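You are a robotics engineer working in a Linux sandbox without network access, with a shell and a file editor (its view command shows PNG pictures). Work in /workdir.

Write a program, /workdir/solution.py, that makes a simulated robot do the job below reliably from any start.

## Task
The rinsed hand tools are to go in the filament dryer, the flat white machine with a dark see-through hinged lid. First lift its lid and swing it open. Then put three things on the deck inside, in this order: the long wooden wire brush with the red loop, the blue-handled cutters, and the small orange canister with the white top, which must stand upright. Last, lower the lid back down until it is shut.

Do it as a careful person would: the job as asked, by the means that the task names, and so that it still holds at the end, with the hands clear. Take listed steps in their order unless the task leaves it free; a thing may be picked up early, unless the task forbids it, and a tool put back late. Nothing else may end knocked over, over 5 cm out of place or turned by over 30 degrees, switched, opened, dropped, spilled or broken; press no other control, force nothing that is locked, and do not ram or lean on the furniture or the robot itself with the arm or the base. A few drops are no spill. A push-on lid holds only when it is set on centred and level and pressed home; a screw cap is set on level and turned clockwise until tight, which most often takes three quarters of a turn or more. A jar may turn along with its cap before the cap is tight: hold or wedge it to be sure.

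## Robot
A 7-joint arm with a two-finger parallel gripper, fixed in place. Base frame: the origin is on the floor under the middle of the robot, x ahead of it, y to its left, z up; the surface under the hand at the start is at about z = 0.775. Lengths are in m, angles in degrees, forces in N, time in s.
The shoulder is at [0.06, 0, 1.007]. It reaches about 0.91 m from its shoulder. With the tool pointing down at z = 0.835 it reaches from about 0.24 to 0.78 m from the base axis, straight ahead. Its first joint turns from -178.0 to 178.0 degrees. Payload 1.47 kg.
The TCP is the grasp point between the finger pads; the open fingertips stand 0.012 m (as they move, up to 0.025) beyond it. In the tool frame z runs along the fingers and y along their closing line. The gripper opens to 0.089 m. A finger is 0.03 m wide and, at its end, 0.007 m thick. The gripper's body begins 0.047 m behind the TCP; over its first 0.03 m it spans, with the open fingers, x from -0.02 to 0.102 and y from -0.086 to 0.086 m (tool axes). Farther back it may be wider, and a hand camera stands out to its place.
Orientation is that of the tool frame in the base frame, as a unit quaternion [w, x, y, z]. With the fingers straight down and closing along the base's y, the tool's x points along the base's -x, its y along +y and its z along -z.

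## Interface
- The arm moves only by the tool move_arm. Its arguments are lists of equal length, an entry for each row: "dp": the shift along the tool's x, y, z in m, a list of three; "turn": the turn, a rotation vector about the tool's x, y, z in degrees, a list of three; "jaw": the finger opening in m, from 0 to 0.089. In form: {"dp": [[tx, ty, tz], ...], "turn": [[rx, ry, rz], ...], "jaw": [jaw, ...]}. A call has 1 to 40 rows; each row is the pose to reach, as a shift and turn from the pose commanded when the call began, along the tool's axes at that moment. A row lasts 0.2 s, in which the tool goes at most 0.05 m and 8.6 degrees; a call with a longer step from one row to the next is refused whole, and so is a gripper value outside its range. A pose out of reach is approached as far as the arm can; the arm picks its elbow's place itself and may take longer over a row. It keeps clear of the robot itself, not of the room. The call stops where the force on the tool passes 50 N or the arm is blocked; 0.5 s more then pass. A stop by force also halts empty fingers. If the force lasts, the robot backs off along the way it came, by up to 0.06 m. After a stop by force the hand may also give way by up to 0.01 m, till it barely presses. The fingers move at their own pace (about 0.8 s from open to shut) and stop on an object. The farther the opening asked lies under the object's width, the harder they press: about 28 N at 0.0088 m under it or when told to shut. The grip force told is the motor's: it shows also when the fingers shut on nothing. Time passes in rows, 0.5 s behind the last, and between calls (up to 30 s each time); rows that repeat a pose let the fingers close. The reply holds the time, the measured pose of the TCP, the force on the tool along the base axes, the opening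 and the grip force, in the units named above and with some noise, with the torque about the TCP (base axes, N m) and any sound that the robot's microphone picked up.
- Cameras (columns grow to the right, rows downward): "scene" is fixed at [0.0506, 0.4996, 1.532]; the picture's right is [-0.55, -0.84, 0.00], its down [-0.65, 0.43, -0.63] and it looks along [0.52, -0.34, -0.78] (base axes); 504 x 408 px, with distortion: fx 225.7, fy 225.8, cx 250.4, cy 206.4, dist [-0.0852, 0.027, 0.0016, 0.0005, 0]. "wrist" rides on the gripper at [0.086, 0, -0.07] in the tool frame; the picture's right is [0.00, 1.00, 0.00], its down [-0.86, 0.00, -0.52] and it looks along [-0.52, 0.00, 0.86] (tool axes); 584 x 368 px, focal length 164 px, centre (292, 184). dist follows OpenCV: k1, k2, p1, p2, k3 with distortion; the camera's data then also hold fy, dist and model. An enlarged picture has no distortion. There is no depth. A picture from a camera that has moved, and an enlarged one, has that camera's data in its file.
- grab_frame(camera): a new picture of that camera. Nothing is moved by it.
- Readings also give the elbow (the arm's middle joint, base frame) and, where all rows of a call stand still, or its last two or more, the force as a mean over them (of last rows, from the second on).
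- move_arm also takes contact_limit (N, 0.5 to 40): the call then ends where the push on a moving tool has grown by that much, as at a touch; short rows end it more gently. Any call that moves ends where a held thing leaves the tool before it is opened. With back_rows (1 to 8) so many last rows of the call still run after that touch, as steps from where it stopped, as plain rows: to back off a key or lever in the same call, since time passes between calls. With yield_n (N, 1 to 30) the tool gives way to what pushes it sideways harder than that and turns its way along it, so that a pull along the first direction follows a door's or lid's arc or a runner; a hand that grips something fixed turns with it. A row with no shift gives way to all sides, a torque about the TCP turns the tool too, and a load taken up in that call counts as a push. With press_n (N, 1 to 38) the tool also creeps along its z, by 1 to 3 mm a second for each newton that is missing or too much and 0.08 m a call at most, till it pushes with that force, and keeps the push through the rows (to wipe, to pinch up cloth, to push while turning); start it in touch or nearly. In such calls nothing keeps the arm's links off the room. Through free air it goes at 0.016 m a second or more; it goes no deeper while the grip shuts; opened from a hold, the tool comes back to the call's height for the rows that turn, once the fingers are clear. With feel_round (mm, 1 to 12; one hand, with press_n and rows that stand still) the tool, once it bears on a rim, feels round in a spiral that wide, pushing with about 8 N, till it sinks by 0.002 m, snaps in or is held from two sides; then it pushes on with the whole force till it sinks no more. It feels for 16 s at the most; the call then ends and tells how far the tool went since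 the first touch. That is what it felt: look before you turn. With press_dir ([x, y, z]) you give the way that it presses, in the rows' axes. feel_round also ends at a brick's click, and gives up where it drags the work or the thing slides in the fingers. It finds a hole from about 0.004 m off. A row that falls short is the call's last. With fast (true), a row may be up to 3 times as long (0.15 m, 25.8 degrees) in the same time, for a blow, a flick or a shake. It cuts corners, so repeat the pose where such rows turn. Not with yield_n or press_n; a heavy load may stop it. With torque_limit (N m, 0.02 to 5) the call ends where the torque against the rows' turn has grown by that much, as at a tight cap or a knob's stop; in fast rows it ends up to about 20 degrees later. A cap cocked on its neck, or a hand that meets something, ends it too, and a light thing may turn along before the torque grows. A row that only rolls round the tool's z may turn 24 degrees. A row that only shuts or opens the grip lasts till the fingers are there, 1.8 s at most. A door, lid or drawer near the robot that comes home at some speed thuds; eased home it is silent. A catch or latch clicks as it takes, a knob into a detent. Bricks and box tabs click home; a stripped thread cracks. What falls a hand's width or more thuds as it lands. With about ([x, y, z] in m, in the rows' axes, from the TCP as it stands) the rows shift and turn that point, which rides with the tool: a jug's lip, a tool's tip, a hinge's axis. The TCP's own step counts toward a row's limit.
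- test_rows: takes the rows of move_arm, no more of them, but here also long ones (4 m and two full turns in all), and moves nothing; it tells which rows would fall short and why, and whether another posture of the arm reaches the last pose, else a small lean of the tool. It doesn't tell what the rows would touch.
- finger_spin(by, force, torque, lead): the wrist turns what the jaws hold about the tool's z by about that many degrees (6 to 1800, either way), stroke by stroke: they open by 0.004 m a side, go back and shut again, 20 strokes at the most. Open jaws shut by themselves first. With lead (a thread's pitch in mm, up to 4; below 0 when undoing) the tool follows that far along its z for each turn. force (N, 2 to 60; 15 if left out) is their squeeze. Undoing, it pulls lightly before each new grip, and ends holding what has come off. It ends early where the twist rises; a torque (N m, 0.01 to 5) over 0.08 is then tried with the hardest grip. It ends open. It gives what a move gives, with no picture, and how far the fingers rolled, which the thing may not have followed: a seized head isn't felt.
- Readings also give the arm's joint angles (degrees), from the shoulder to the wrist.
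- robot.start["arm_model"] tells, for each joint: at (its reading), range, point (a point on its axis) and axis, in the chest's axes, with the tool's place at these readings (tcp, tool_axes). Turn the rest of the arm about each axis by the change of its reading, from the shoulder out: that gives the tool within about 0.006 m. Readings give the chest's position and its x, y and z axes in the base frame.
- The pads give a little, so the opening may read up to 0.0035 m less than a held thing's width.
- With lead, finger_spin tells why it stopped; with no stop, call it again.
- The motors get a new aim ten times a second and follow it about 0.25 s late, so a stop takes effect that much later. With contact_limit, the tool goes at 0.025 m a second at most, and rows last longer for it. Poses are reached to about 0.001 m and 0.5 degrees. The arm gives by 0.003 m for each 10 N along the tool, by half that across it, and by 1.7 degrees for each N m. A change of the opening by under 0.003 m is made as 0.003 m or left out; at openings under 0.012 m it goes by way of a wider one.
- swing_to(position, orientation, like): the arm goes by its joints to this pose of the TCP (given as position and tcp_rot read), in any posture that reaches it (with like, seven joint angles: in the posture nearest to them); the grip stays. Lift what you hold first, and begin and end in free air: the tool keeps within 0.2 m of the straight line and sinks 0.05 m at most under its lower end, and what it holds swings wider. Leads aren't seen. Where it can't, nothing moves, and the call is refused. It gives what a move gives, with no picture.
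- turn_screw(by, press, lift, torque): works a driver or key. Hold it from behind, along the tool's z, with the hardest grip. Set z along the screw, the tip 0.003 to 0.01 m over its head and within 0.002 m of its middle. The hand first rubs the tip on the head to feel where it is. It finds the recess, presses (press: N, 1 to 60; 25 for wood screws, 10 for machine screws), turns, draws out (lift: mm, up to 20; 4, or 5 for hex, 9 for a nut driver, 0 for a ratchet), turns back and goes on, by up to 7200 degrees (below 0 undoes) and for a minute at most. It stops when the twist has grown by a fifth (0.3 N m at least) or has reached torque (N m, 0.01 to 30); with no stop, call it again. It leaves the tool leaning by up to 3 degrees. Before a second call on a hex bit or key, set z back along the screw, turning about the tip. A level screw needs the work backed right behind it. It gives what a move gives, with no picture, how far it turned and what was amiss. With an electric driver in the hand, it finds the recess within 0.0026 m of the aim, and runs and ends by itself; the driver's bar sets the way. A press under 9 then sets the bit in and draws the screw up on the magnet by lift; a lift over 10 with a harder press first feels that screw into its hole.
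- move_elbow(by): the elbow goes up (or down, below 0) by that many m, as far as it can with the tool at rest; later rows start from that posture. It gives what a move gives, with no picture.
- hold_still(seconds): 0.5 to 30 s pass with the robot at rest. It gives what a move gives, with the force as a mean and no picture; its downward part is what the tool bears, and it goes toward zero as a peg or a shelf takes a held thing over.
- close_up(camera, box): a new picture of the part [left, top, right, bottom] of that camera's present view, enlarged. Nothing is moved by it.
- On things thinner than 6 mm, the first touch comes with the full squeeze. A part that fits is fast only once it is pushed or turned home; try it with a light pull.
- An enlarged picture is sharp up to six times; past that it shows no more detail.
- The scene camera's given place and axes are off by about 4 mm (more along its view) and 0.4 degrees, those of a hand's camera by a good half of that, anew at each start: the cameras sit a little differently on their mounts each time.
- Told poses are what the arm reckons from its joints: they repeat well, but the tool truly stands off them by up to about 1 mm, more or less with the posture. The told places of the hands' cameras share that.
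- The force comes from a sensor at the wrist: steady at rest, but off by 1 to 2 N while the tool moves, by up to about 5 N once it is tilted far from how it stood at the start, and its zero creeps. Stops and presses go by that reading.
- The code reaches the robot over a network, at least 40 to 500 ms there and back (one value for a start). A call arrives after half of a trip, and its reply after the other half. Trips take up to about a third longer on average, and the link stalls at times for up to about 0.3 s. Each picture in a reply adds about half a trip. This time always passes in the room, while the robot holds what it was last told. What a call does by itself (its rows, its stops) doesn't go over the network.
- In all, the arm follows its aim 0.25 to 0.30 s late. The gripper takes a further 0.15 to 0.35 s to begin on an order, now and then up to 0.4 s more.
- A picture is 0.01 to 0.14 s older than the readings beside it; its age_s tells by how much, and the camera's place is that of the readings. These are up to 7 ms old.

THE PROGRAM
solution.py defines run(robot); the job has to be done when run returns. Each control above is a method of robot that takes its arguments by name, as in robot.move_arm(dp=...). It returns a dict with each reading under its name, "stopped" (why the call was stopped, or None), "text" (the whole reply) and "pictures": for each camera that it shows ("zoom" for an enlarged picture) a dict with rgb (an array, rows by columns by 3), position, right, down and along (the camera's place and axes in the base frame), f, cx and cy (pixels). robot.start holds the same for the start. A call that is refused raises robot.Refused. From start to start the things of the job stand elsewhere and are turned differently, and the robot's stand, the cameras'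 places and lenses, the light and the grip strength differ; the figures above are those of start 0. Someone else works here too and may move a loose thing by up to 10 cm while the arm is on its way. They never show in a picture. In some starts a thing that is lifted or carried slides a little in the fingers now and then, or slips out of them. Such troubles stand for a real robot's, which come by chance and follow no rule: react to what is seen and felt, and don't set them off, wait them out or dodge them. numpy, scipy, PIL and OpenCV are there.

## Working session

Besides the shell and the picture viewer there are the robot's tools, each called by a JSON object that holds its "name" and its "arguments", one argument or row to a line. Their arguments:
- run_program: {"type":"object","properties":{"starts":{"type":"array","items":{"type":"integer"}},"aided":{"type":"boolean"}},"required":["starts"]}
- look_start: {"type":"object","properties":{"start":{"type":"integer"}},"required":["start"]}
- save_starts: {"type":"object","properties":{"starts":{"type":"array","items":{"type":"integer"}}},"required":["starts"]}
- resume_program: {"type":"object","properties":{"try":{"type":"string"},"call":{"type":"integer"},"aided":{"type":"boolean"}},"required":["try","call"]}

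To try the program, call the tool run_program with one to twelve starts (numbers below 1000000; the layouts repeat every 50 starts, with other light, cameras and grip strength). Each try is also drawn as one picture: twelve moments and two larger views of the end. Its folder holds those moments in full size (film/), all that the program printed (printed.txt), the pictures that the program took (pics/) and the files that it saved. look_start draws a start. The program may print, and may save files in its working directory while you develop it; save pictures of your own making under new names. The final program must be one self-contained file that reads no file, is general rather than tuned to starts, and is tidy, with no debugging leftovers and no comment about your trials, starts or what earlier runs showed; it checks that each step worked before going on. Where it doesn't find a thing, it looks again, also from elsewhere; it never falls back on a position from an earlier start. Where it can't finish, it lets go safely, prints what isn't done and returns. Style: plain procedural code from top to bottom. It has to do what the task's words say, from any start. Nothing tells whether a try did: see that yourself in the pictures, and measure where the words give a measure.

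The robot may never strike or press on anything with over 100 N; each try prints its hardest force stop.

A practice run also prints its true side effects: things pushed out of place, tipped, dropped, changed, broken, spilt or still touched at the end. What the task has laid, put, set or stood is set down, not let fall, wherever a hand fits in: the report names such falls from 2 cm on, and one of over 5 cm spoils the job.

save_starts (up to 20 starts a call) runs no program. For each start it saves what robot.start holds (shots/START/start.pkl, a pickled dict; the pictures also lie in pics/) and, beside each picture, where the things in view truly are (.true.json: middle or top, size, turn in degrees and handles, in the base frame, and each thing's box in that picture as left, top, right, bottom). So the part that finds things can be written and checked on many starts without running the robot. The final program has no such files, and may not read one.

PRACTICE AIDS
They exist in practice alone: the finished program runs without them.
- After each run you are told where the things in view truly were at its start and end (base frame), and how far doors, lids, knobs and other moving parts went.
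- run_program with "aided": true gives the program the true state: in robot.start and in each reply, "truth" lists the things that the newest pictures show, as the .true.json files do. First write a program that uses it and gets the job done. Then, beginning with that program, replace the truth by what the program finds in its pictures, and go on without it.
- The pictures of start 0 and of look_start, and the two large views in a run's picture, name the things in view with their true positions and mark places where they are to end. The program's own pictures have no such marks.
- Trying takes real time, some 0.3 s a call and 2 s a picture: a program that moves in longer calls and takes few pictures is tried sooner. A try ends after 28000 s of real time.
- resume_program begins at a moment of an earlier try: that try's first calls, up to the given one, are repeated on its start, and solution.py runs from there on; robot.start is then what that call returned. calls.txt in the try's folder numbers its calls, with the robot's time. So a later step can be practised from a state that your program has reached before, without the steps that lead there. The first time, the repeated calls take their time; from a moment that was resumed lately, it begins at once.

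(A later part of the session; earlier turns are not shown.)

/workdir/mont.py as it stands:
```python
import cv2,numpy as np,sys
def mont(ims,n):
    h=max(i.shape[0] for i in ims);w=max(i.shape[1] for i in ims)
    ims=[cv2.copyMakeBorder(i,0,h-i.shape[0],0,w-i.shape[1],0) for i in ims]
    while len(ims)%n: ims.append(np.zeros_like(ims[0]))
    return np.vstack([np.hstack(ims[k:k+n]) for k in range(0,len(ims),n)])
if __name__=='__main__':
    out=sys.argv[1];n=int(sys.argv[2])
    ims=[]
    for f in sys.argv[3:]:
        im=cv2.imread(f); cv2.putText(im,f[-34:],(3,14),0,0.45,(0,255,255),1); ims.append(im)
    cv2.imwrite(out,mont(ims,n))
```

```bash
cd /workdir && python3 - <<'E'
from PIL import Image, ImageDraw
L={40:153,41:142,42:177,43:166,44:145,45:217,46:172,47:161,48:174,49:175}
W=Image.new('RGB',(4*480,3*480))
for i,(s,n) in enumerate(L.items()):
    im=Image.open(f'runs/038_start{s}/pics/{n:03d}_wrist.png').convert('RGB').crop((172,0,412,240)).resize((480,480),Image.LANCZOS)
    ImageDraw.Draw(im).text((4,4),str(s),fill=(255,255,0))
    W.paste(im,((i%4)*480,(i//4)*480))
W.save('v/m.png')
E
sed -n '/^def holds/,/^def begin/p' solution.py
```

```text
def holds(job, shape):
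    return shape.widths[0] < job.reply["gripper_width"] < shape.widths[1]


def let_go(job):
    """Open the fingers a little, rise clear and open them wide."""
    set_jaw(job, max(job.jaw, min(JAW_OPEN, job.reply["gripper_width"] + 0.016)))
    job.load = np.zeros((0, 4))
    along_pads = UP - job.R[:, 1] * job.R[2, 1]
    glide(job, [(job.p + 0.035 * along_pads + height * UP, job.R) for height in (0, 0.035)], step=0.015)
    set_jaw(job, JAW_OPEN)


def approach(job, thing):
    """Bring the hand over the thing in the best way to take it, and look at it from there. Gives the
    thing as it shows now and the way, or None twice if it is gone or can't be taken so."""
    ways = pick_ways(job, thing)
    for thing.jaw in thing.shape.jaws:
        cost, first = rate_picks(job, thing, ways)
        best = travel_to_best(job, cost + effort(first - job.q), first)
        if best is not None:
            break
    job.failed.append(ways[:, cost.argmin() if best is None else best])
    if best is None:
        del job.seen[thing.shape.name]
        return None, None
    now = sight(job, thing)
    if now is None or not same_place(now, thing):
        return None, None
    now.jaw, ways = thing.jaw, pick_ways(job, now)
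    ways = ways[:, (ways[:4].T == job.failed[-1][:4]).all(1)]
    ways[-1] = job.q[2]
    cost = rate_picks(job, now, ways)[0] if ways.size else np.array([np.inf])
    return (now, ways[:, [cost.argmin()]]) if np.isfinite(cost.min()) else (None, None)


def drag_clear(job, thing):
    """Set the shut fingertips on a thing that they can't get round, and drag it away from what hems it in.
    Tells whether it could be reached."""
    solids, balls = room(job) + thing_boxes(job, thing.shape), thing.shape.balls
    shifts = turn(UP, range(0, 360, 15)) @ (0.045 * X)
    gaps = [tool_gap(solids, thing.p + share * shifts, thing.R[None], balls) for share in (0.3, 1)]
    shift = shifts[np.argmax(sum(gaps))]
    flip, lean, roll, swivel = grid((0, 180), range(-30, 31, 15), range(-30, 31, 10), SWIVELS)
    R = hand_axes(thing.yaw + flip, lean, roll)
    p = thing.p + thing.R @ thing.rest.grips[0, :3] - finger_tip(0) * R[..., 2]
    path = [stage(p + 0.09 * UP, R, solids), stage(p, R, solids, 0), stage(p + shift, R, solids, 0)]
    cost, first = rate(job, path, swivel)
    cost += 4 * shortfall(tool_gap(solids, p, R, np.array([(0, 0, -0.005, 0.017)])), -0.012, 0.012)
    cost += effort(first - job.q) + 0.02 * np.abs(lean) + 0.03 * np.abs(roll)
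    way = travel_to_best(job, cost, first)
    if way is None:
        return False
    del job.seen[thing.shape.name]
    set_jaw(job, 0.004)
    glide(job, [(p[way], R[way])], step=0.005, contact_limit=2.5)
    down = (-job.R[2]).tolist()
    glide(job, [(job.p + shift, job.R)], step=0.004, press_n=4, press_dir=down, contact_limit=15)
    glide(job, [(job.p + 0.08 * UP, job.R)])
    set_jaw(job, JAW_OPEN)
    return True


def pick_up(job, thing):
    """Grip the thing and lift it. Gives the hold, or None when it has to be taken afresh."""
    shape = thing.shape
    now, way = approach(job, thing)
    if now is None:
        return None
    p, R = grip_poses(now, *way[:4])
    lifts = [(to[0], axes[0]) for to, axes in lift_poses(job, now, p, R, *way[4:6])]
    del job.seen[shape.name]
    set_jaw(job, now.jaw)
    glide(job, [(p[0] + 0.055 * UP, R[0])])
    glide(job, [(p[0], R[0])], step=0.01, contact_limit=3)
    if np.linalg.norm(job.p - p[0]) < 0.005:
        set_jaw(job, 0)
        if holds(job, shape):
            job.failed = []
        if holds(job, shape) and draw_length(job, now):
            glide(job, lifts, step=0.01, contact_limit=12)
            job.last_seen[shape.name] = job.p
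        elif holds(job, shape) and glide(job, lifts, step=0.01) and holds(job, shape):
            hold_p, hold_R = hold_of(now, *way[:4])
            job.load = placed(shape.balls, -hold_R[0].T @ hold_p[0], hold_R[0].T)
            return SimpleNamespace(p=hold_p, R=hold_R, thing=now, way=way, q=job.q)
    put_down(job, shape, p[0][2])
    return None


def put_down(job, shape, height):
    """Lower a held thing till it bears, which should be with the TCP at that height, and let go.
    Tells whether it stayed in the hand all the way."""
    held = job.jaw == 0 and holds(job, shape)
    if held:
        glide(job, [(at_height(job.p, height - 0.015), job.R)], step=0.003, contact_limit=2.5)
        held = holds(job, shape)
    if not held:
        job.slipped.add(shape.name)
        job.last_seen[shape.name] = job.p
    let_go(job)
    return held


def turn_over(job, hold):
    """Turn a thing that is held by one end: set it on its far end, slanting and the right way up, and
    ease the held end down to the bench while it swivels between the pads. Tells whether there was room."""
    shape = hold.thing.shape
    spot_p, spot_R, spot_cost = bench_spots(job, hold.thing, shape.rests[0], 200)
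    spot, swivel = grid(range(len(spot_p)), SWIVELS)
    spot, held = spot.astype(int), at_height(hold.p[0] + hold.R[0] @ PINCH, 0)
    far = max(shape.balls[:, :3], key=lambda point: np.linalg.norm(held - point))
    yaw = np.degrees(np.arctan2((held - far)[1], (held - far)[0]))
    stages, solids = [], room(job) + thing_boxes(job)
    for slant, hover in ((55, 0.04), (55, 0), (44, 0), (33, 0), (22, 0), (11, 0), (0, 0)):
        R = spot_R[spot] @ hand_axes(yaw, 5 - 70 * slant / 55)
        point = far + turn(heading(yaw - 90), slant) @ (held - far) + hover * (UP - heading(yaw))
        stages.append(stage(spot_p[spot] + spot_R[spot] @ point - R @ PINCH, R, solids, shape.jaws[0]))
    cost, first = rate(job, stages, swivel)
    way = travel_to_best(job, cost + spot_cost[spot] + effort(first - job.q), first)
    if way is None:
        return False
    if holds(job, shape):
        glide(job, [(part.p[way], part.R[way]) for part in stages[1:]], step=0.006, contact_limit=10)
    job.last_seen[shape.name] = spot_p[spot[way]]
    put_down(job, shape, stages[-1].p[way, 2])
    return True


def carry(job, hold):
    """Bring the held thing over the spot where it is best set down. Gives the place, or None."""
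    for _ in range(3):
        place, = rate_places(job, hold.thing, hold.p, hold.R)
        if not (np.isfinite(place.cost) and travel(job, place.q) and holds(job, hold.thing.shape)):
            return None
        before, laid = dict(job.seen), job.laid
        glance_at_deck(job)
        count_laid(job)
        if job.laid < laid:
            return None
        if all(same_place(job.seen[name], before[name]) for name in before):
            return place
    return None


def in_the_way(job, thing):
    """The thing on the bench, if any, without which this one is much easier to take."""
    def cost_without(*others):
        cleared, gone = copy(job), [other.shape.name for other in others]
        cleared.seen = {name: kept for name, kept in job.seen.items() if name not in gone}
        return min(rate_picks(cleared, thing, pick_ways(job, thing))[0].min(), 20)

    near = [other for other in job.seen.values()
            if other is not thing and not on_deck(other) and np.linalg.norm(other.p - thing.p) < 0.3]
    if not near or not job.clearings or cost_without() < cost_without(*near) + 1:
        return None
    job.clearings -= 1
    return min(near, key=lambda other: cost_without(other) + np.linalg.norm(other.p - thing.p))


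def lay_next(job):
    """Try to bring the thing that is due to the deck, or do what has to be done first."""
    for shape in job.shapes[job.laid:]:
        if shape.name not in job.seen:
            search(job, shape)
    thing = job.seen[job.shapes[job.laid].name]
    if draw_length(job, thing) or len(job.failed) >= 2:
        thing = in_the_way(job, thing) or thing
    flat_on_bench = not (thing.rest.is_round or thing.leans or on_deck(thing) or draw_length(job, thing))
    if len(job.failed) >= 3 and flat_on_bench and drag_clear(job, thing):
        job.failed = []
        return
    shape, hold = thing.shape, pick_up(job, thing)
    if hold is None:
        return
    shape.rightings -= hold.thing.rest is not shape.rests[0]
    if turns_over(hold.thing, hold.way) and turn_over(job, hold):
        return
    place = carry(job, hold)
    if place is None:
        if holds(job, shape):
            travel(job, hold.q)
        put_down(job, shape, hold.thing.p[2])
        return
    job.last_seen[shape.name] = place.spot
    arrived = put_down(job, shape, place.p[2])
    if over_dryer(job, place.spot):
        job.laid += arrived
        job.sunk += 3
        look_at_deck(job)
        count_laid(job)


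def load_deck(job):
    """Lay the things in their order. When one has to be laid again, the later ones follow it."""
    count_laid(job)
    attempts = 24
    while job.laid < len(job.shapes):
        if not attempts:
            raise Unfinished(f"the {job.shapes[job.laid].name} could not be brought to the deck")
        lay_next(job)
        attempts -= 1


# ---------------------------------------------------------------- the job

def begin(robot):
```

View /workdir/v/m.png

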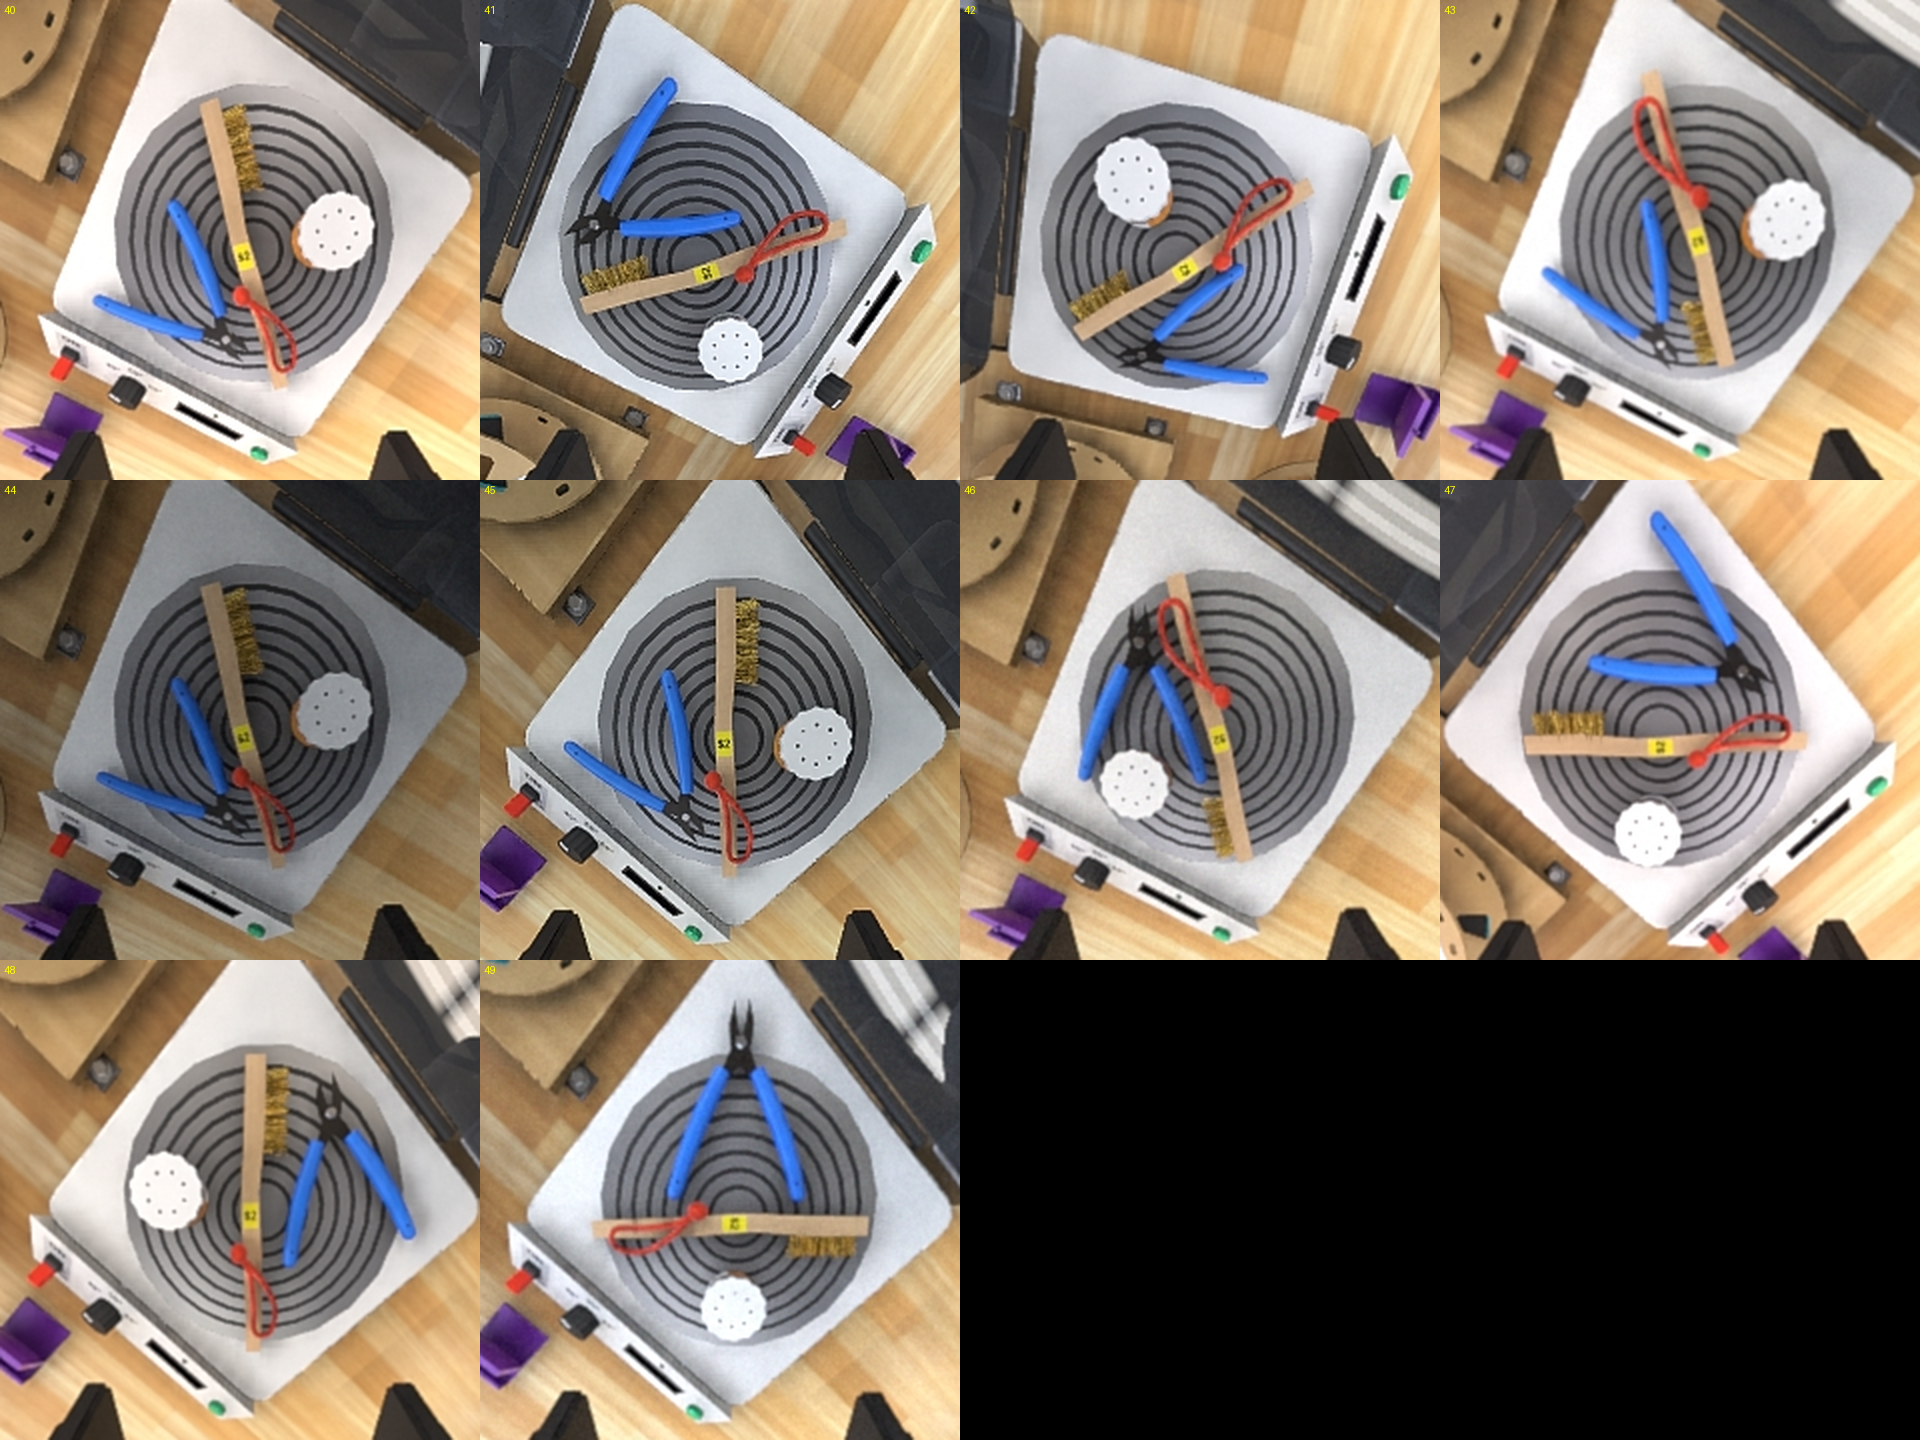

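```bash
cd /workdir && P=runs/038_start; python3 mont.py v/m.png 4 ${P}42/pics/106_wrist.png ${P}42/pics/107_zoom.png ${P}42/pics/118_wrist.png ${P}42/pics/119_zoom.png ${P}45/pics/119_wrist.png ${P}45/pics/120_zoom.png ${P}45/pics/134_wrist.png ${P}45/pics/135_zoom.png ${P}45/pics/173_wrist.png ${P}45/pics/188_wrist.png ${P}45/pics/189_zoom.png ${P}45/pics/191_wrist.png; python3 mont.py v/m2.png 4 ${P}43/pics/062_wrist.png ${P}43/pics/066_wrist.png ${P}43/pics/077_wrist.png ${P}43/pics/081_wrist.png ${P}46/pics/075_wrist.png ${P}46/pics/079_wrist.png ${P}46/pics/089_wrist.png ${P}46/pics/095_wrist.png ${P}48/pics/067_wrist.png ${P}48/pics/071_wrist.png ${P}48/pics/082_wrist.png ${P}48/pics/086_wrist.png ${P}49/pics/146_wrist.png ${P}49/pics/149_wrist.png ${P}49/pics/166_wrist.png ${P}49/pics/167_zoom.png
for s in 42 43 45 46 48 49; do echo "== $s"; awk '{printf "%s ", substr($4,1,1)}' ${P}$s/calls.txt; echo; done
```

```text
== 42
s s g s s g s s g c s s g c s s m m m m m m m m m m m m m m s s s g s s s s g m m m m m m m m m s s s g c s s s s s g m m m m m s s s s s s s s g m m m m s s g c s s g c m m m m m m m m s g c s g c m m m m m s s s s s s s s g m m m m s s g c s s s s g m m m m m s s s s s s s s g m m m m s s g c s s s m m m m m m m m m m m m m m s g 
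== 43
s s g s s g s s g c s g c s m m m m m m m m m m m m m m s s s g s s s g m m m m m m m m m s g c s g m m m m m m m s g c s g m m m m m s s s s s s s s g m m m m s g c s g c m m m m m s s s s s s s s g m m m m s s g c s s s g m m m m m s s s s s s s s s s s g m m m m s s g c s s s m m m m m m m m m m m m m m s g 
== 45
s s g s g s s g c s g c c s s s g c s s g c s s g c s s m m m m m m m m m m m m m m s s s s g s s s s g m m m m m m m m m s s g c s s g m m m m m s s s s s s s s s s g m m m m s s g s s s s g c m m m m m m m m s s s g c s s s g c m m m m m s s s s s s s s s g m m m m s s g c s s s s s g m m m m m s s m m m s s g c s g c m m m m m s s s s s s s s s g c m m m m s s g c s s s m m m m m m m m m m m m m m s g 
== 46
s s s s g s g s s g s g c s s g c s s g c s s g c s s m m m m m m m m m m m m m m s s g s s g m m m m m m m m m s g c s g m m m m m m m s g c s s g m m m m m s s s s s s s s g m m m m s g s s g c m m m m m s s s s s s s s g m m m m s g c s g m m m m m s s s s s s s s g m m m m s g c s s s m m m m m m m m m m m m m m s g 
== 48
s g s g s g c s g c s s g s s m m m m m m m m m m m m m m s s s g s s s s g m m m m m m m m m s s s g s s g m m m m m m s s g s s g m m m m m s s s s s s s s g m m m m s g s s s s s s g c m m m m m s s s s s s s s g m m m m s g c s s s s g m m m m m s s s s s s s s s s g m m m m s g c s s s m m m m m m m m m m m m m m s s g 
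== 49
s s s g s g s g c s g c c c s s g c s g s g c s s m m m m m m m m m m m m m m s s s g s s s s s g m m m m m m m m m s s s s g c s s s g m m m m m s s s s s s s s g m m m m s g c s s g c m m m m m s s s s s s s s g m m m m s g c s s s s s g s s g m m m m m s s s s s s s s s g c m m m m s s g c s s s s m m m m m m m m m m m m m m s g 
```

View /workdir/v/m.png

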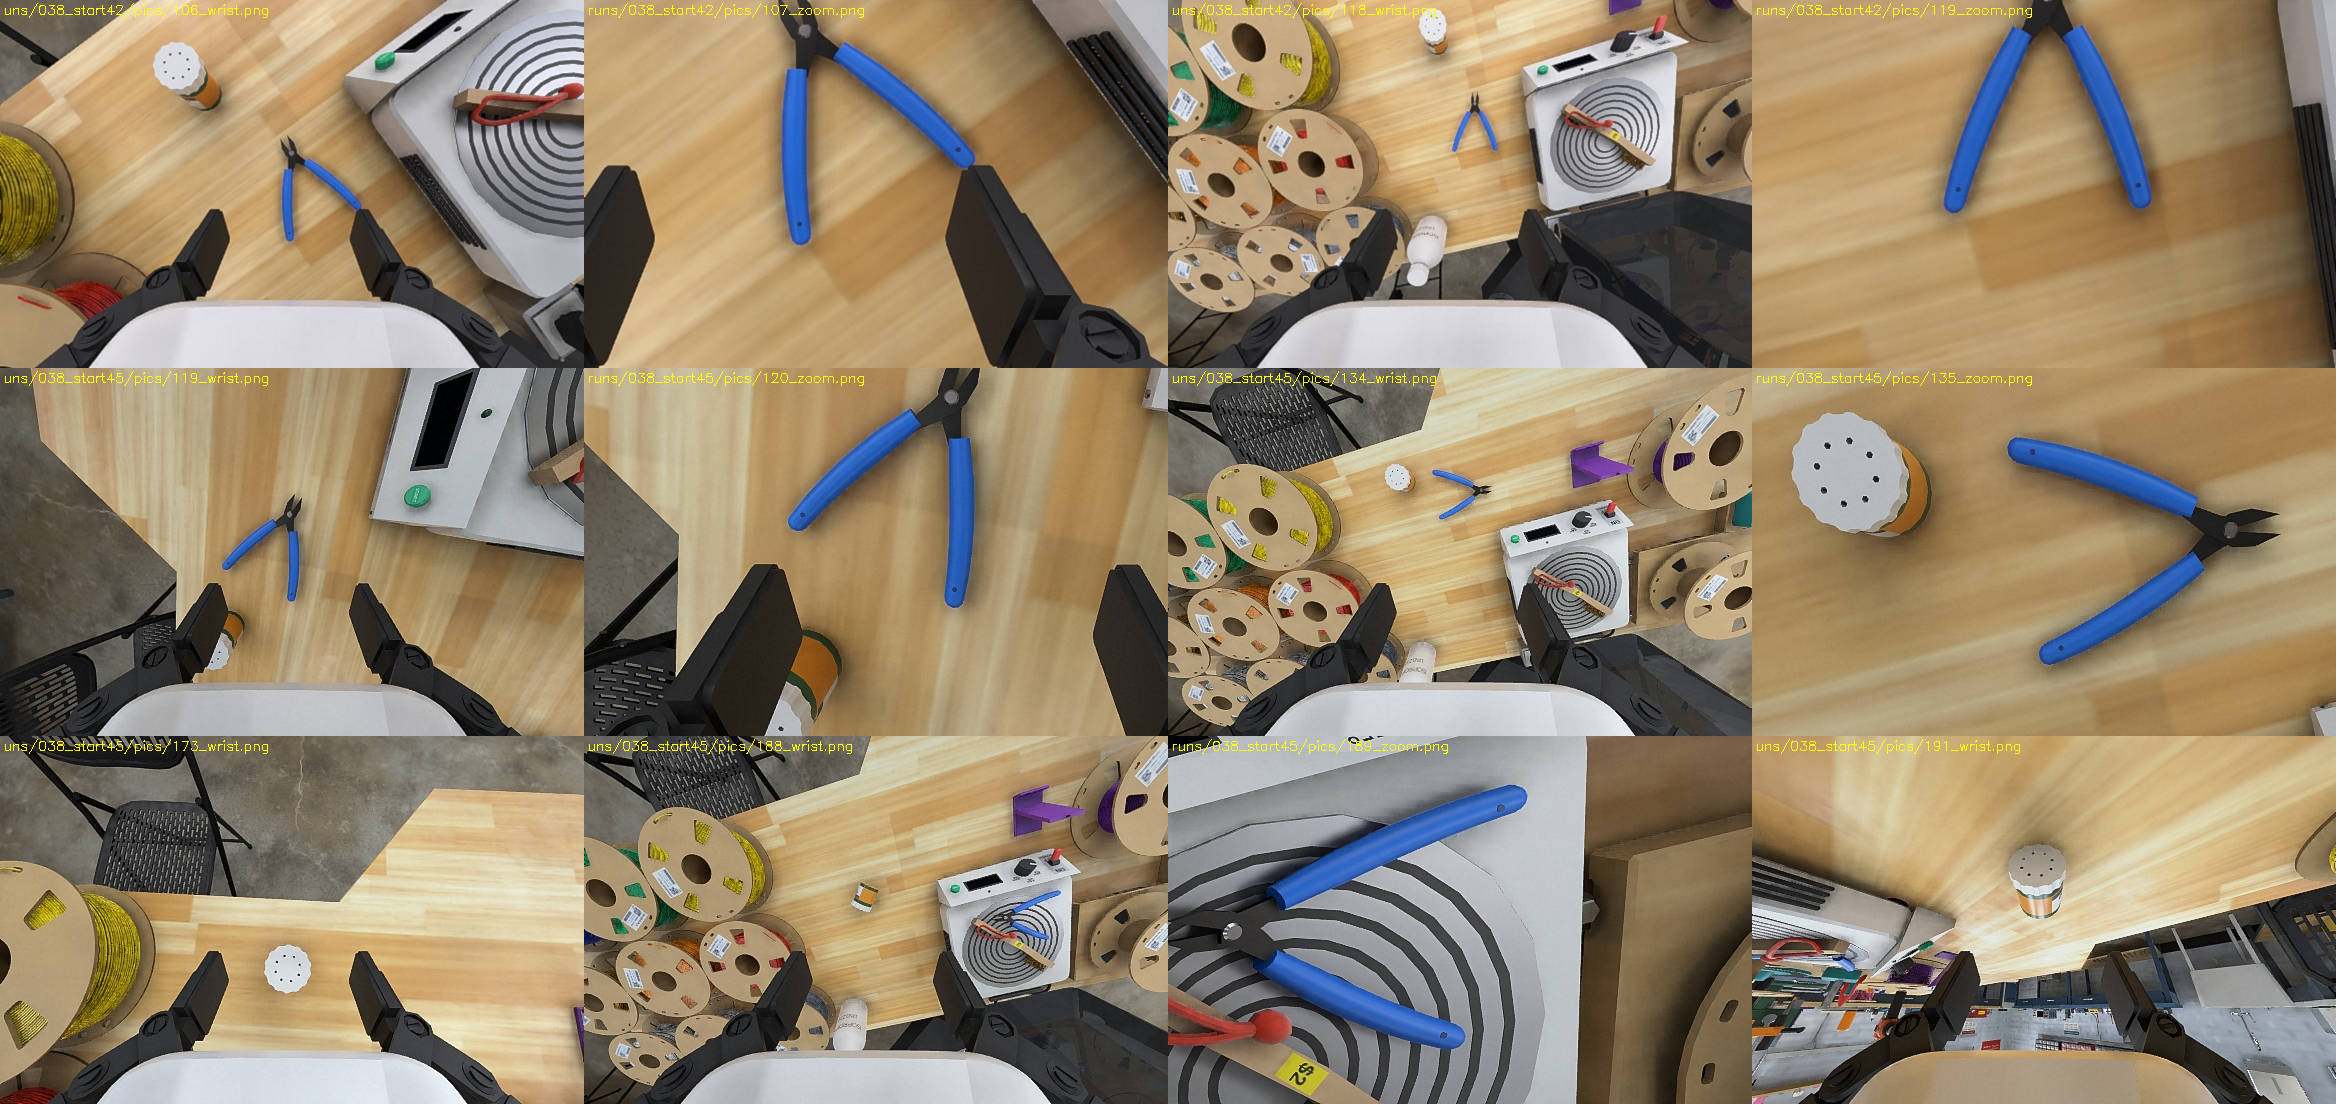

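View /workdir/v/m2.png

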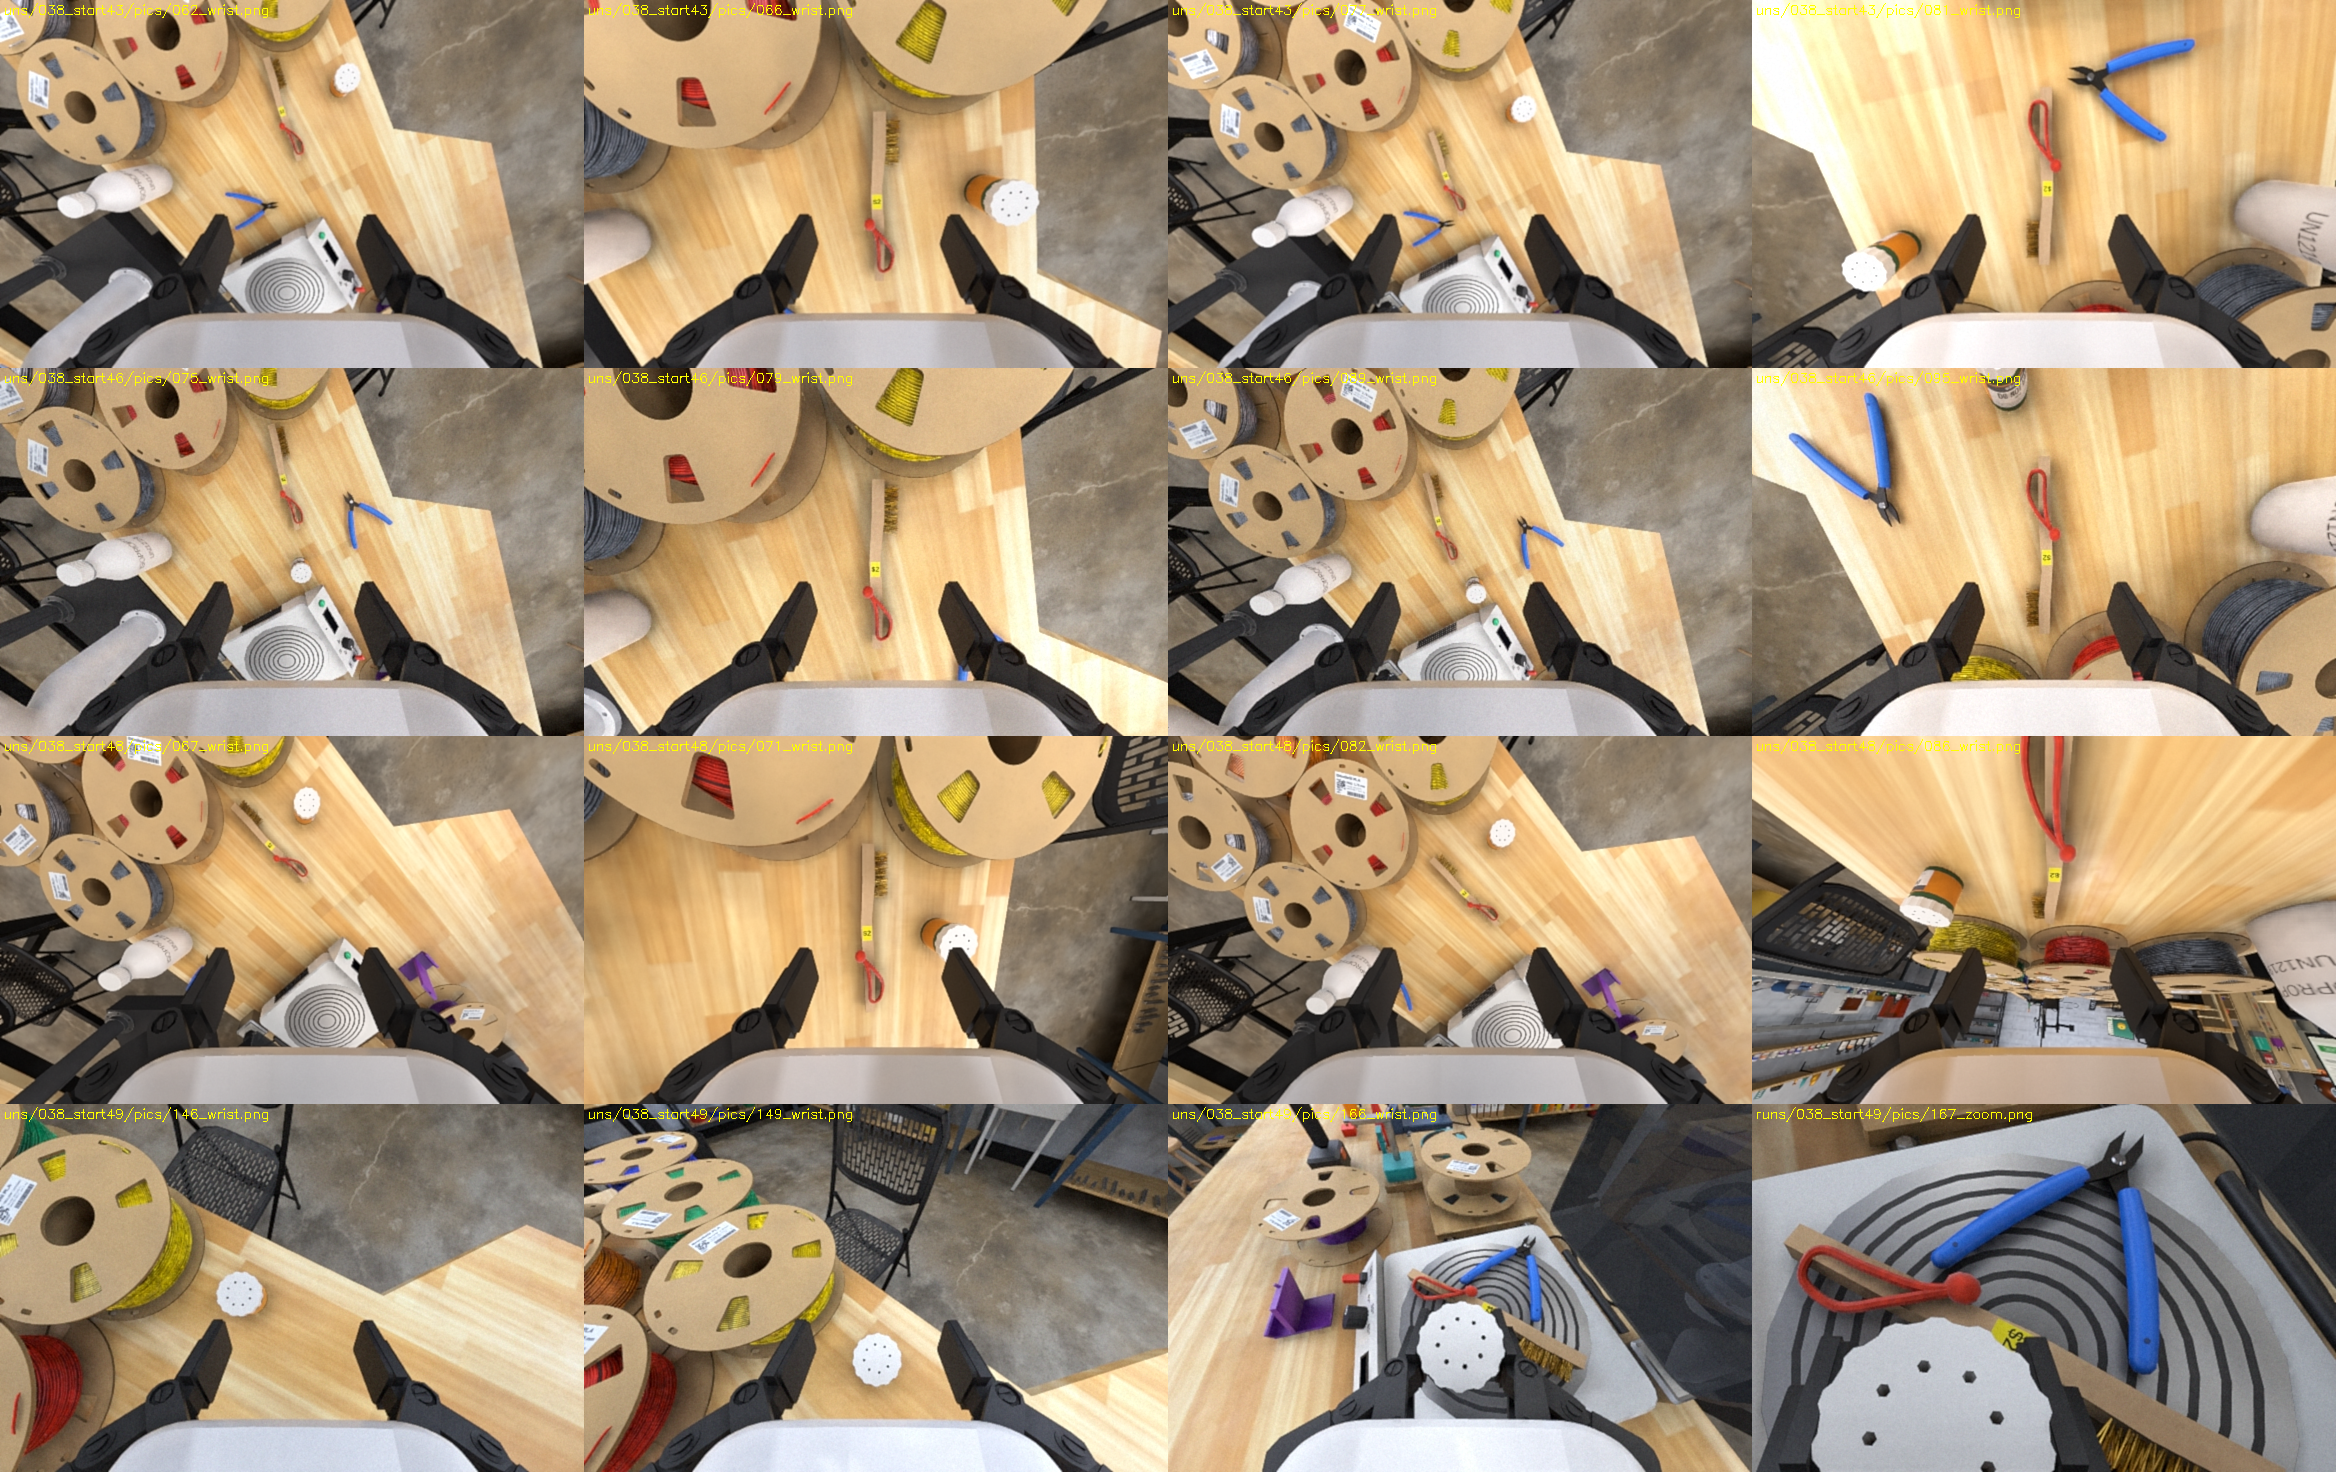

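```bash
cd /workdir && P=runs/038_start; sed -n '36,66p' ${P}43/calls.txt | tr '\n' ';'; echo; echo; sed -n '46,76p' ${P}46/calls.txt | tr '\n' ';'; echo; echo; sed -n '38,70p' ${P}48/calls.txt | tr '\n' ';'; echo; sed -n '/^def set_jaw/,/^def /p;/^def glide/,/^def /p;/^def draw_length/,/^def pick_ways/p' solution.py; grep -n "widths\|jaws" solution.py | head -20
```

```text
36 85.8 s grab_frame;37 87.7 s move_arm;38 88.8 s move_arm;39 91.7 s move_arm;40 93.7 s move_arm;41 98.9 s move_arm;42 100.6 s move_arm;43 101.9 s move_arm;44 104.6 s move_arm;45 106.1 s move_arm;46 107.7 s swing_to;47 107.8 s grab_frame;48 109.1 s close_up;49 115.0 s swing_to;50 115.2 s grab_frame;51 117.5 s move_arm;52 118.4 s move_arm;53 121.3 s move_arm;54 122.8 s move_arm;55 124.2 s move_arm;56 126.1 s move_arm;57 128.0 s move_arm;58 129.5 s swing_to;59 129.7 s grab_frame;60 132.1 s close_up;61 141.4 s swing_to;62 141.6 s grab_frame;63 145.1 s move_arm;64 146.0 s move_arm;65 148.9 s move_arm;66 150.4 s move_arm;

46 119.6 s swing_to;47 119.9 s grab_frame;48 122.7 s move_arm;49 123.7 s move_arm;50 126.7 s move_arm;51 128.9 s move_arm;52 134.2 s move_arm;53 136.0 s move_arm;54 137.4 s move_arm;55 139.4 s move_arm;56 141.2 s move_arm;57 142.8 s swing_to;58 143.1 s grab_frame;59 144.6 s close_up;60 150.7 s swing_to;61 151.1 s grab_frame;62 153.4 s move_arm;63 154.5 s move_arm;64 157.5 s move_arm;65 159.4 s move_arm;66 160.8 s move_arm;67 162.8 s move_arm;68 164.8 s move_arm;69 166.4 s swing_to;70 166.7 s grab_frame;71 169.0 s close_up;72 176.6 s swing_to;73 179.5 s swing_to;74 179.8 s grab_frame;75 183.4 s move_arm;76 184.4 s move_arm;

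38 85.3 s grab_frame;39 87.3 s move_arm;40 88.2 s move_arm;41 92.0 s move_arm;42 93.7 s move_arm;43 98.9 s move_arm;44 100.5 s move_arm;45 101.8 s move_arm;46 103.9 s move_arm;47 105.6 s move_arm;48 107.1 s swing_to;49 108.5 s swing_to;50 110.0 s swing_to;51 110.2 s grab_frame;52 115.9 s swing_to;53 117.4 s swing_to;54 117.6 s grab_frame;55 120.1 s move_arm;56 121.2 s move_arm;57 124.0 s move_arm;58 125.3 s move_arm;59 127.2 s move_arm;60 128.7 s move_arm;61 130.3 s swing_to;62 131.9 s swing_to;63 132.1 s grab_frame;64 140.2 s swing_to;65 142.1 s swing_to;66 142.3 s grab_frame;67 145.1 s move_arm;68 146.2 s move_arm;69 149.1 s move_arm;70 151.1 s move_arm;
def glide(job, poses, step=0.03, **options):
    """Move the tool through the poses on straight lines. Tells whether it got to the end."""
    rows, (p0, R0) = [], (job.p, job.R)
    for p, R in poses:
        twist = np.degrees(rotation_vector(R0.T @ R))
        count = int(max(np.linalg.norm(p - p0) / step, np.linalg.norm(twist) / 6)) + 1
        rows += [(p0 + (p - p0) * t, R0 @ turn_by(twist * t)) for t in np.arange(1, count + 1) / count]
        p0, R0 = p, R
    for first in range(0, len(rows), 40):
        part = rows[first:first + 40]
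        shifts = [(job.R.T @ (p - job.p)).tolist() for p, _ in part]
        turns = [np.degrees(rotation_vector(job.R.T @ R)).tolist() for _, R in part]
        reply = job.robot.move_arm(dp=shifts, turn=turns, jaw=[job.jaw] * len(part), **options)
        if not note(job, reply, part[-1]):
            return False
    return True


def set_jaw(job, opening):
def set_jaw(job, opening):
    """Open or shut the fingers and give the width at which they stand."""
    job.jaw = float(opening)
    glide(job, [(job.p, job.R)])
    return job.reply["gripper_width"]


def bench_solid():
def draw_length(job, thing):
    """How far a thing has to be drawn back along its length to come out from under the spools."""
    balls = placed(thing.shape.balls, thing.p, thing.R)
    lengths = np.arange(0, 0.2, 0.005)
    free = gap(job.spools, balls[:, :3] - lengths[:, None, None] * heading(thing.yaw), balls[:, 3])
    return 0.0 if free[0] > 0 or thing.leans else lengths[np.argmax(free > 0.02)]


def lift_poses(job, thing, p, R, pitch, swing):
    """Tool poses that lift the thing from its grip. One that lies under a spool is only drawn out and
    levelled again, its far end low, tilting by pitch and turning by swing to miss what lies behind it."""
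    poses, length, along = [], draw_length(job, thing), heading(thing.yaw)
    if not length:
        return [(p + max(0.04, BENCH + 0.085 - thing.floor) * UP, R)]
    end = thing.p + along * thing.shape.balls[:, 0].max()
    for drawn, tilted in ((0.1, 0.4), (0.3, 0.65), (0.5, 0.8), (0.75, 0.9), (1, 1), (1, 0)):
        tilt = turn(UP, swing * drawn) @ turn(np.cross(UP, along), pitch * tilted)
        tilted_p = end + (tilt @ (p - end)[..., None])[..., 0]
        poses.append((tilted_p - drawn * length * along + 0.007 * UP, tilt @ R))
    return poses


def pick_ways(job, thing):
37:LID_LEANING = 83.0                      # where the open jaws find the handle anywhere between the two
364:def shape_of(name, balls, rests, jaws, widths, rolls, lean_cost, rightings=np.inf):
368:    return SimpleNamespace(name=name, balls=balls, rests=rests, jaws=jaws, widths=widths, rolls=rolls,
384:    return shape_of("brush", balls, rests, jaws=(0.046, 0.028), widths=(0.008, 0.038),
396:    return shape_of("cutters", balls, rests, jaws=(0.038, 0.024), widths=(0.005, 0.02), rolls=(-5, 0, 5),
407:    return shape_of("canister", balls, rests, jaws=(0.08, 0.06), widths=(0.036, 0.056), rolls=(0,),
413:    return SimpleNamespace(shape=shape, rest=rest, floor=floor, yaw=yaw, leans=False, jaw=shape.jaws[0],
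1246:    jaw = shape.widths[1] + 0.01
1261:    tip = finger_tip(thing.shape.widths[0])
1325:    cost, first = rate(job, stages + [stage(*pose, solids, shape.widths[1]) for pose in lifts], swivel)
1352:    return shape.widths[0] < job.reply["gripper_width"] < shape.widths[1]
1368:    for thing.jaw in thing.shape.jaws:
1468:        stages.append(stage(spot_p[spot] + spot_R[spot] @ point - R @ PINCH, R, solids, shape.jaws[0]))
```

```bash
cd /workdir && cmp solution.py final.py && cp final.py final_038.py && cat > solution.py <<'E'
def run(robot):
    s = robot.start
    print({k: s.get(k) for k in ("position", "gripper_width", "finger_force", "wrist_force", "stopped")})
    print(s.get("text", "")[:400])
E
sed -n '88,100p' runs/038_start42/calls.txt | tr '\n' ';'; echo; awk '{printf "%s:%s ", $1, substr($4,1,1)}' runs/038_start42/calls.txt | cut -c300-520; awk '{printf "%s:%s ", $1, substr($4,1,1)}' runs/038_start45/calls.txt | cut -c420-1000
```

```text
88 159.8 s move_arm;89 161.1 s move_arm;90 162.7 s move_arm;91 163.9 s move_arm;92 165.7 s move_arm;93 167.6 s move_arm;94 169.3 s swing_to;95 169.4 s grab_frame;96 170.5 s close_up;97 175.9 s swing_to;98 175.9 s grab_frame;99 176.2 s close_up;100 178.4 s move_arm;
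m 63:m 64:m 65:s 66:s 67:s 68:s 69:s 70:s 71:s 72:s 73:g 74:m 75:m 76:m 77:m 78:s 79:s 80:g 81:c 82:s 83:s 84:g 85:c 86:m 87:m 88:m 89:m 90:m 91:m 92:m 93:m 94:s 95:g 96:c 97:s 98:g 99:c 100:m 101:m 102:m 103:m 104:m 105:
m 87:m 88:m 89:s 90:s 91:g 92:s 93:s 94:s 95:s 96:g 97:c 98:m 99:m 100:m 101:m 102:m 103:m 104:m 105:m 106:s 107:s 108:s 109:g 110:c 111:s 112:s 113:s 114:g 115:c 116:m 117:m 118:m 119:m 120:m 121:s 122:s 123:s 124:s 125:s 126:s 127:s 128:s 129:s 130:g 131:m 132:m 133:m 134:m 135:s 136:s 137:g 138:c 139:s 140:s 141:s 142:s 143:s 144:g 145:m 146:m 147:m 148:m 149:m 150:s 151:s 152:m 153:m 154:m 155:s 156:s 157:g 158:c 159:s 160:g 161:c 162:m 163:m 164:m 165:m 166:m 167:s 168:s 169:s 170:s 171:s 172:s 173:s 174:s 175:s 176:g 177:c 178:m 179:m 180:m 181:m 182:s 183:s 184:g 185:
```

{"name": "resume_program", "arguments": {
  "try": "038_start43",
  "call": 54
}}

```text
start 43: the program ran to its end; ended at 123 s after 0 calls; force stops 0; side effects: none; picture: runs/039_start43/film.png
truly, at the start (base frame, m): filament dryer lid middle [0.52, -0.19, 0.888], turned to -0.0 degrees (shut 0.0, open 100.0); brass brush middle [0.723, 0.294, 0.788], turned 0.0 degrees; flush cutters middle [0.546, 0.015, 0.78], turned -111.0 degrees; spent desiccant canister middle [0.854, 0.175, 0.801], turned 60.0 degrees; filament dryer plug middle [0.34, -0.09, 0.83], turned -6.0 degrees; filament dryer middle [0.535, -0.19, 0.808], turned 90.0 degrees; filament dryer cord middle [0.34, -0.237, 0.79]
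truly, at the end (base frame, m): filament dryer lid middle [0.329, -0.191, 0.971], turned to 89.3 degrees (shut 0.0, open 100.0); brass brush middle [0.659, 0.128, 0.786], turned -11.0 degrees; filament dryer deck top [0.516, -0.19, 0.829], turned 90.0 degrees; flush cutters middle [0.546, 0.015, 0.78], turned -111.0 degrees; spent desiccant canister middle [0.854, 0.175, 0.801], turned 60.0 degrees; yellow filament spool middle [0.829, 0.374, 0.808], turned -39.0 degrees; red filament spool middle [0.623, 0.376, 0.808], turned -12.0 degrees; flush cutters handle middle [0.547, 0.069, 0.78], turned to -0.0 degrees (shut 0.0, open 19.0); isopropyl bottle middle [0.393, 0.212, 0.854], turned 91.0 degrees; grey filament spool middle [0.422, 0.364, 0.808], turned -10.0 degrees; isopropyl bottle cap middle [0.393, 0.212, 0.928], turned 91.0 degrees; orange filament spool middle [0.633, 0.577, 0.808], turned -71.0 degrees; green filament spool middle [0.837, 0.575, 0.808], turned -11.0 degrees; filament dryer heat dial middle [0.674, -0.225, 0.823], turned to 0.0 degrees (shut 0.0, open 120.0); filament dryer middle [0.535, -0.19, 0.81], turned 90.0 degrees
truly, parts that move: filament dryer lid turns from 0 (shut) to 100 (open) degrees: -0 at the start, -0 to 89.3 on the way, 89.3 at the end; flush cutters handle turns from 0 (shut) to 19 (open) degrees: -0 at the start, -0 to -0 on the way, -0 at the end; winder take up turntable turns from 0 (shut) to 360 (open) degrees: -0 at the start, -0 to -0 on the way, -0 at the end; spool winder crank turns from 0 (shut) to 360 (open) degrees: -0 at the start, -0 to -0 on the way, -0 at the end; filament dryer heat dial turns from 0 (shut) to 120 (open) degrees: 0 at the start, 0 to 0 on the way, 0 at the end
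{'position': [0.7267, 0.1921, 0.8032], 'gripper_width': 0.0, 'finger_force': 22.6, 'wrist_force': [0.0, 0.1, 0.0], 'stopped': None}
clock: 122.8
position: [0.7267, 0.1921, 0.8032]
tcp_rot: [-0.109, 0.765, 0.621, 0.134]
wrist_force: [0.0, 0.1, 0.0]
mean force: [0.0, 0.09, -0.01]
ft_torque: [-0.03, 0.0, 0.0]
gripper_width: 0.0
finger_force: 22.6
joint angles: [20.6, 50.7, -14.3, 73.2, 36.7, 54.3, -87.1]
elbow: [0.3069, 0.0791, 1.153]
joints allow a turn about the tool's z of: [270.0, -120.0]
chest position: [-0.0001, 0.0001, 1.0
```

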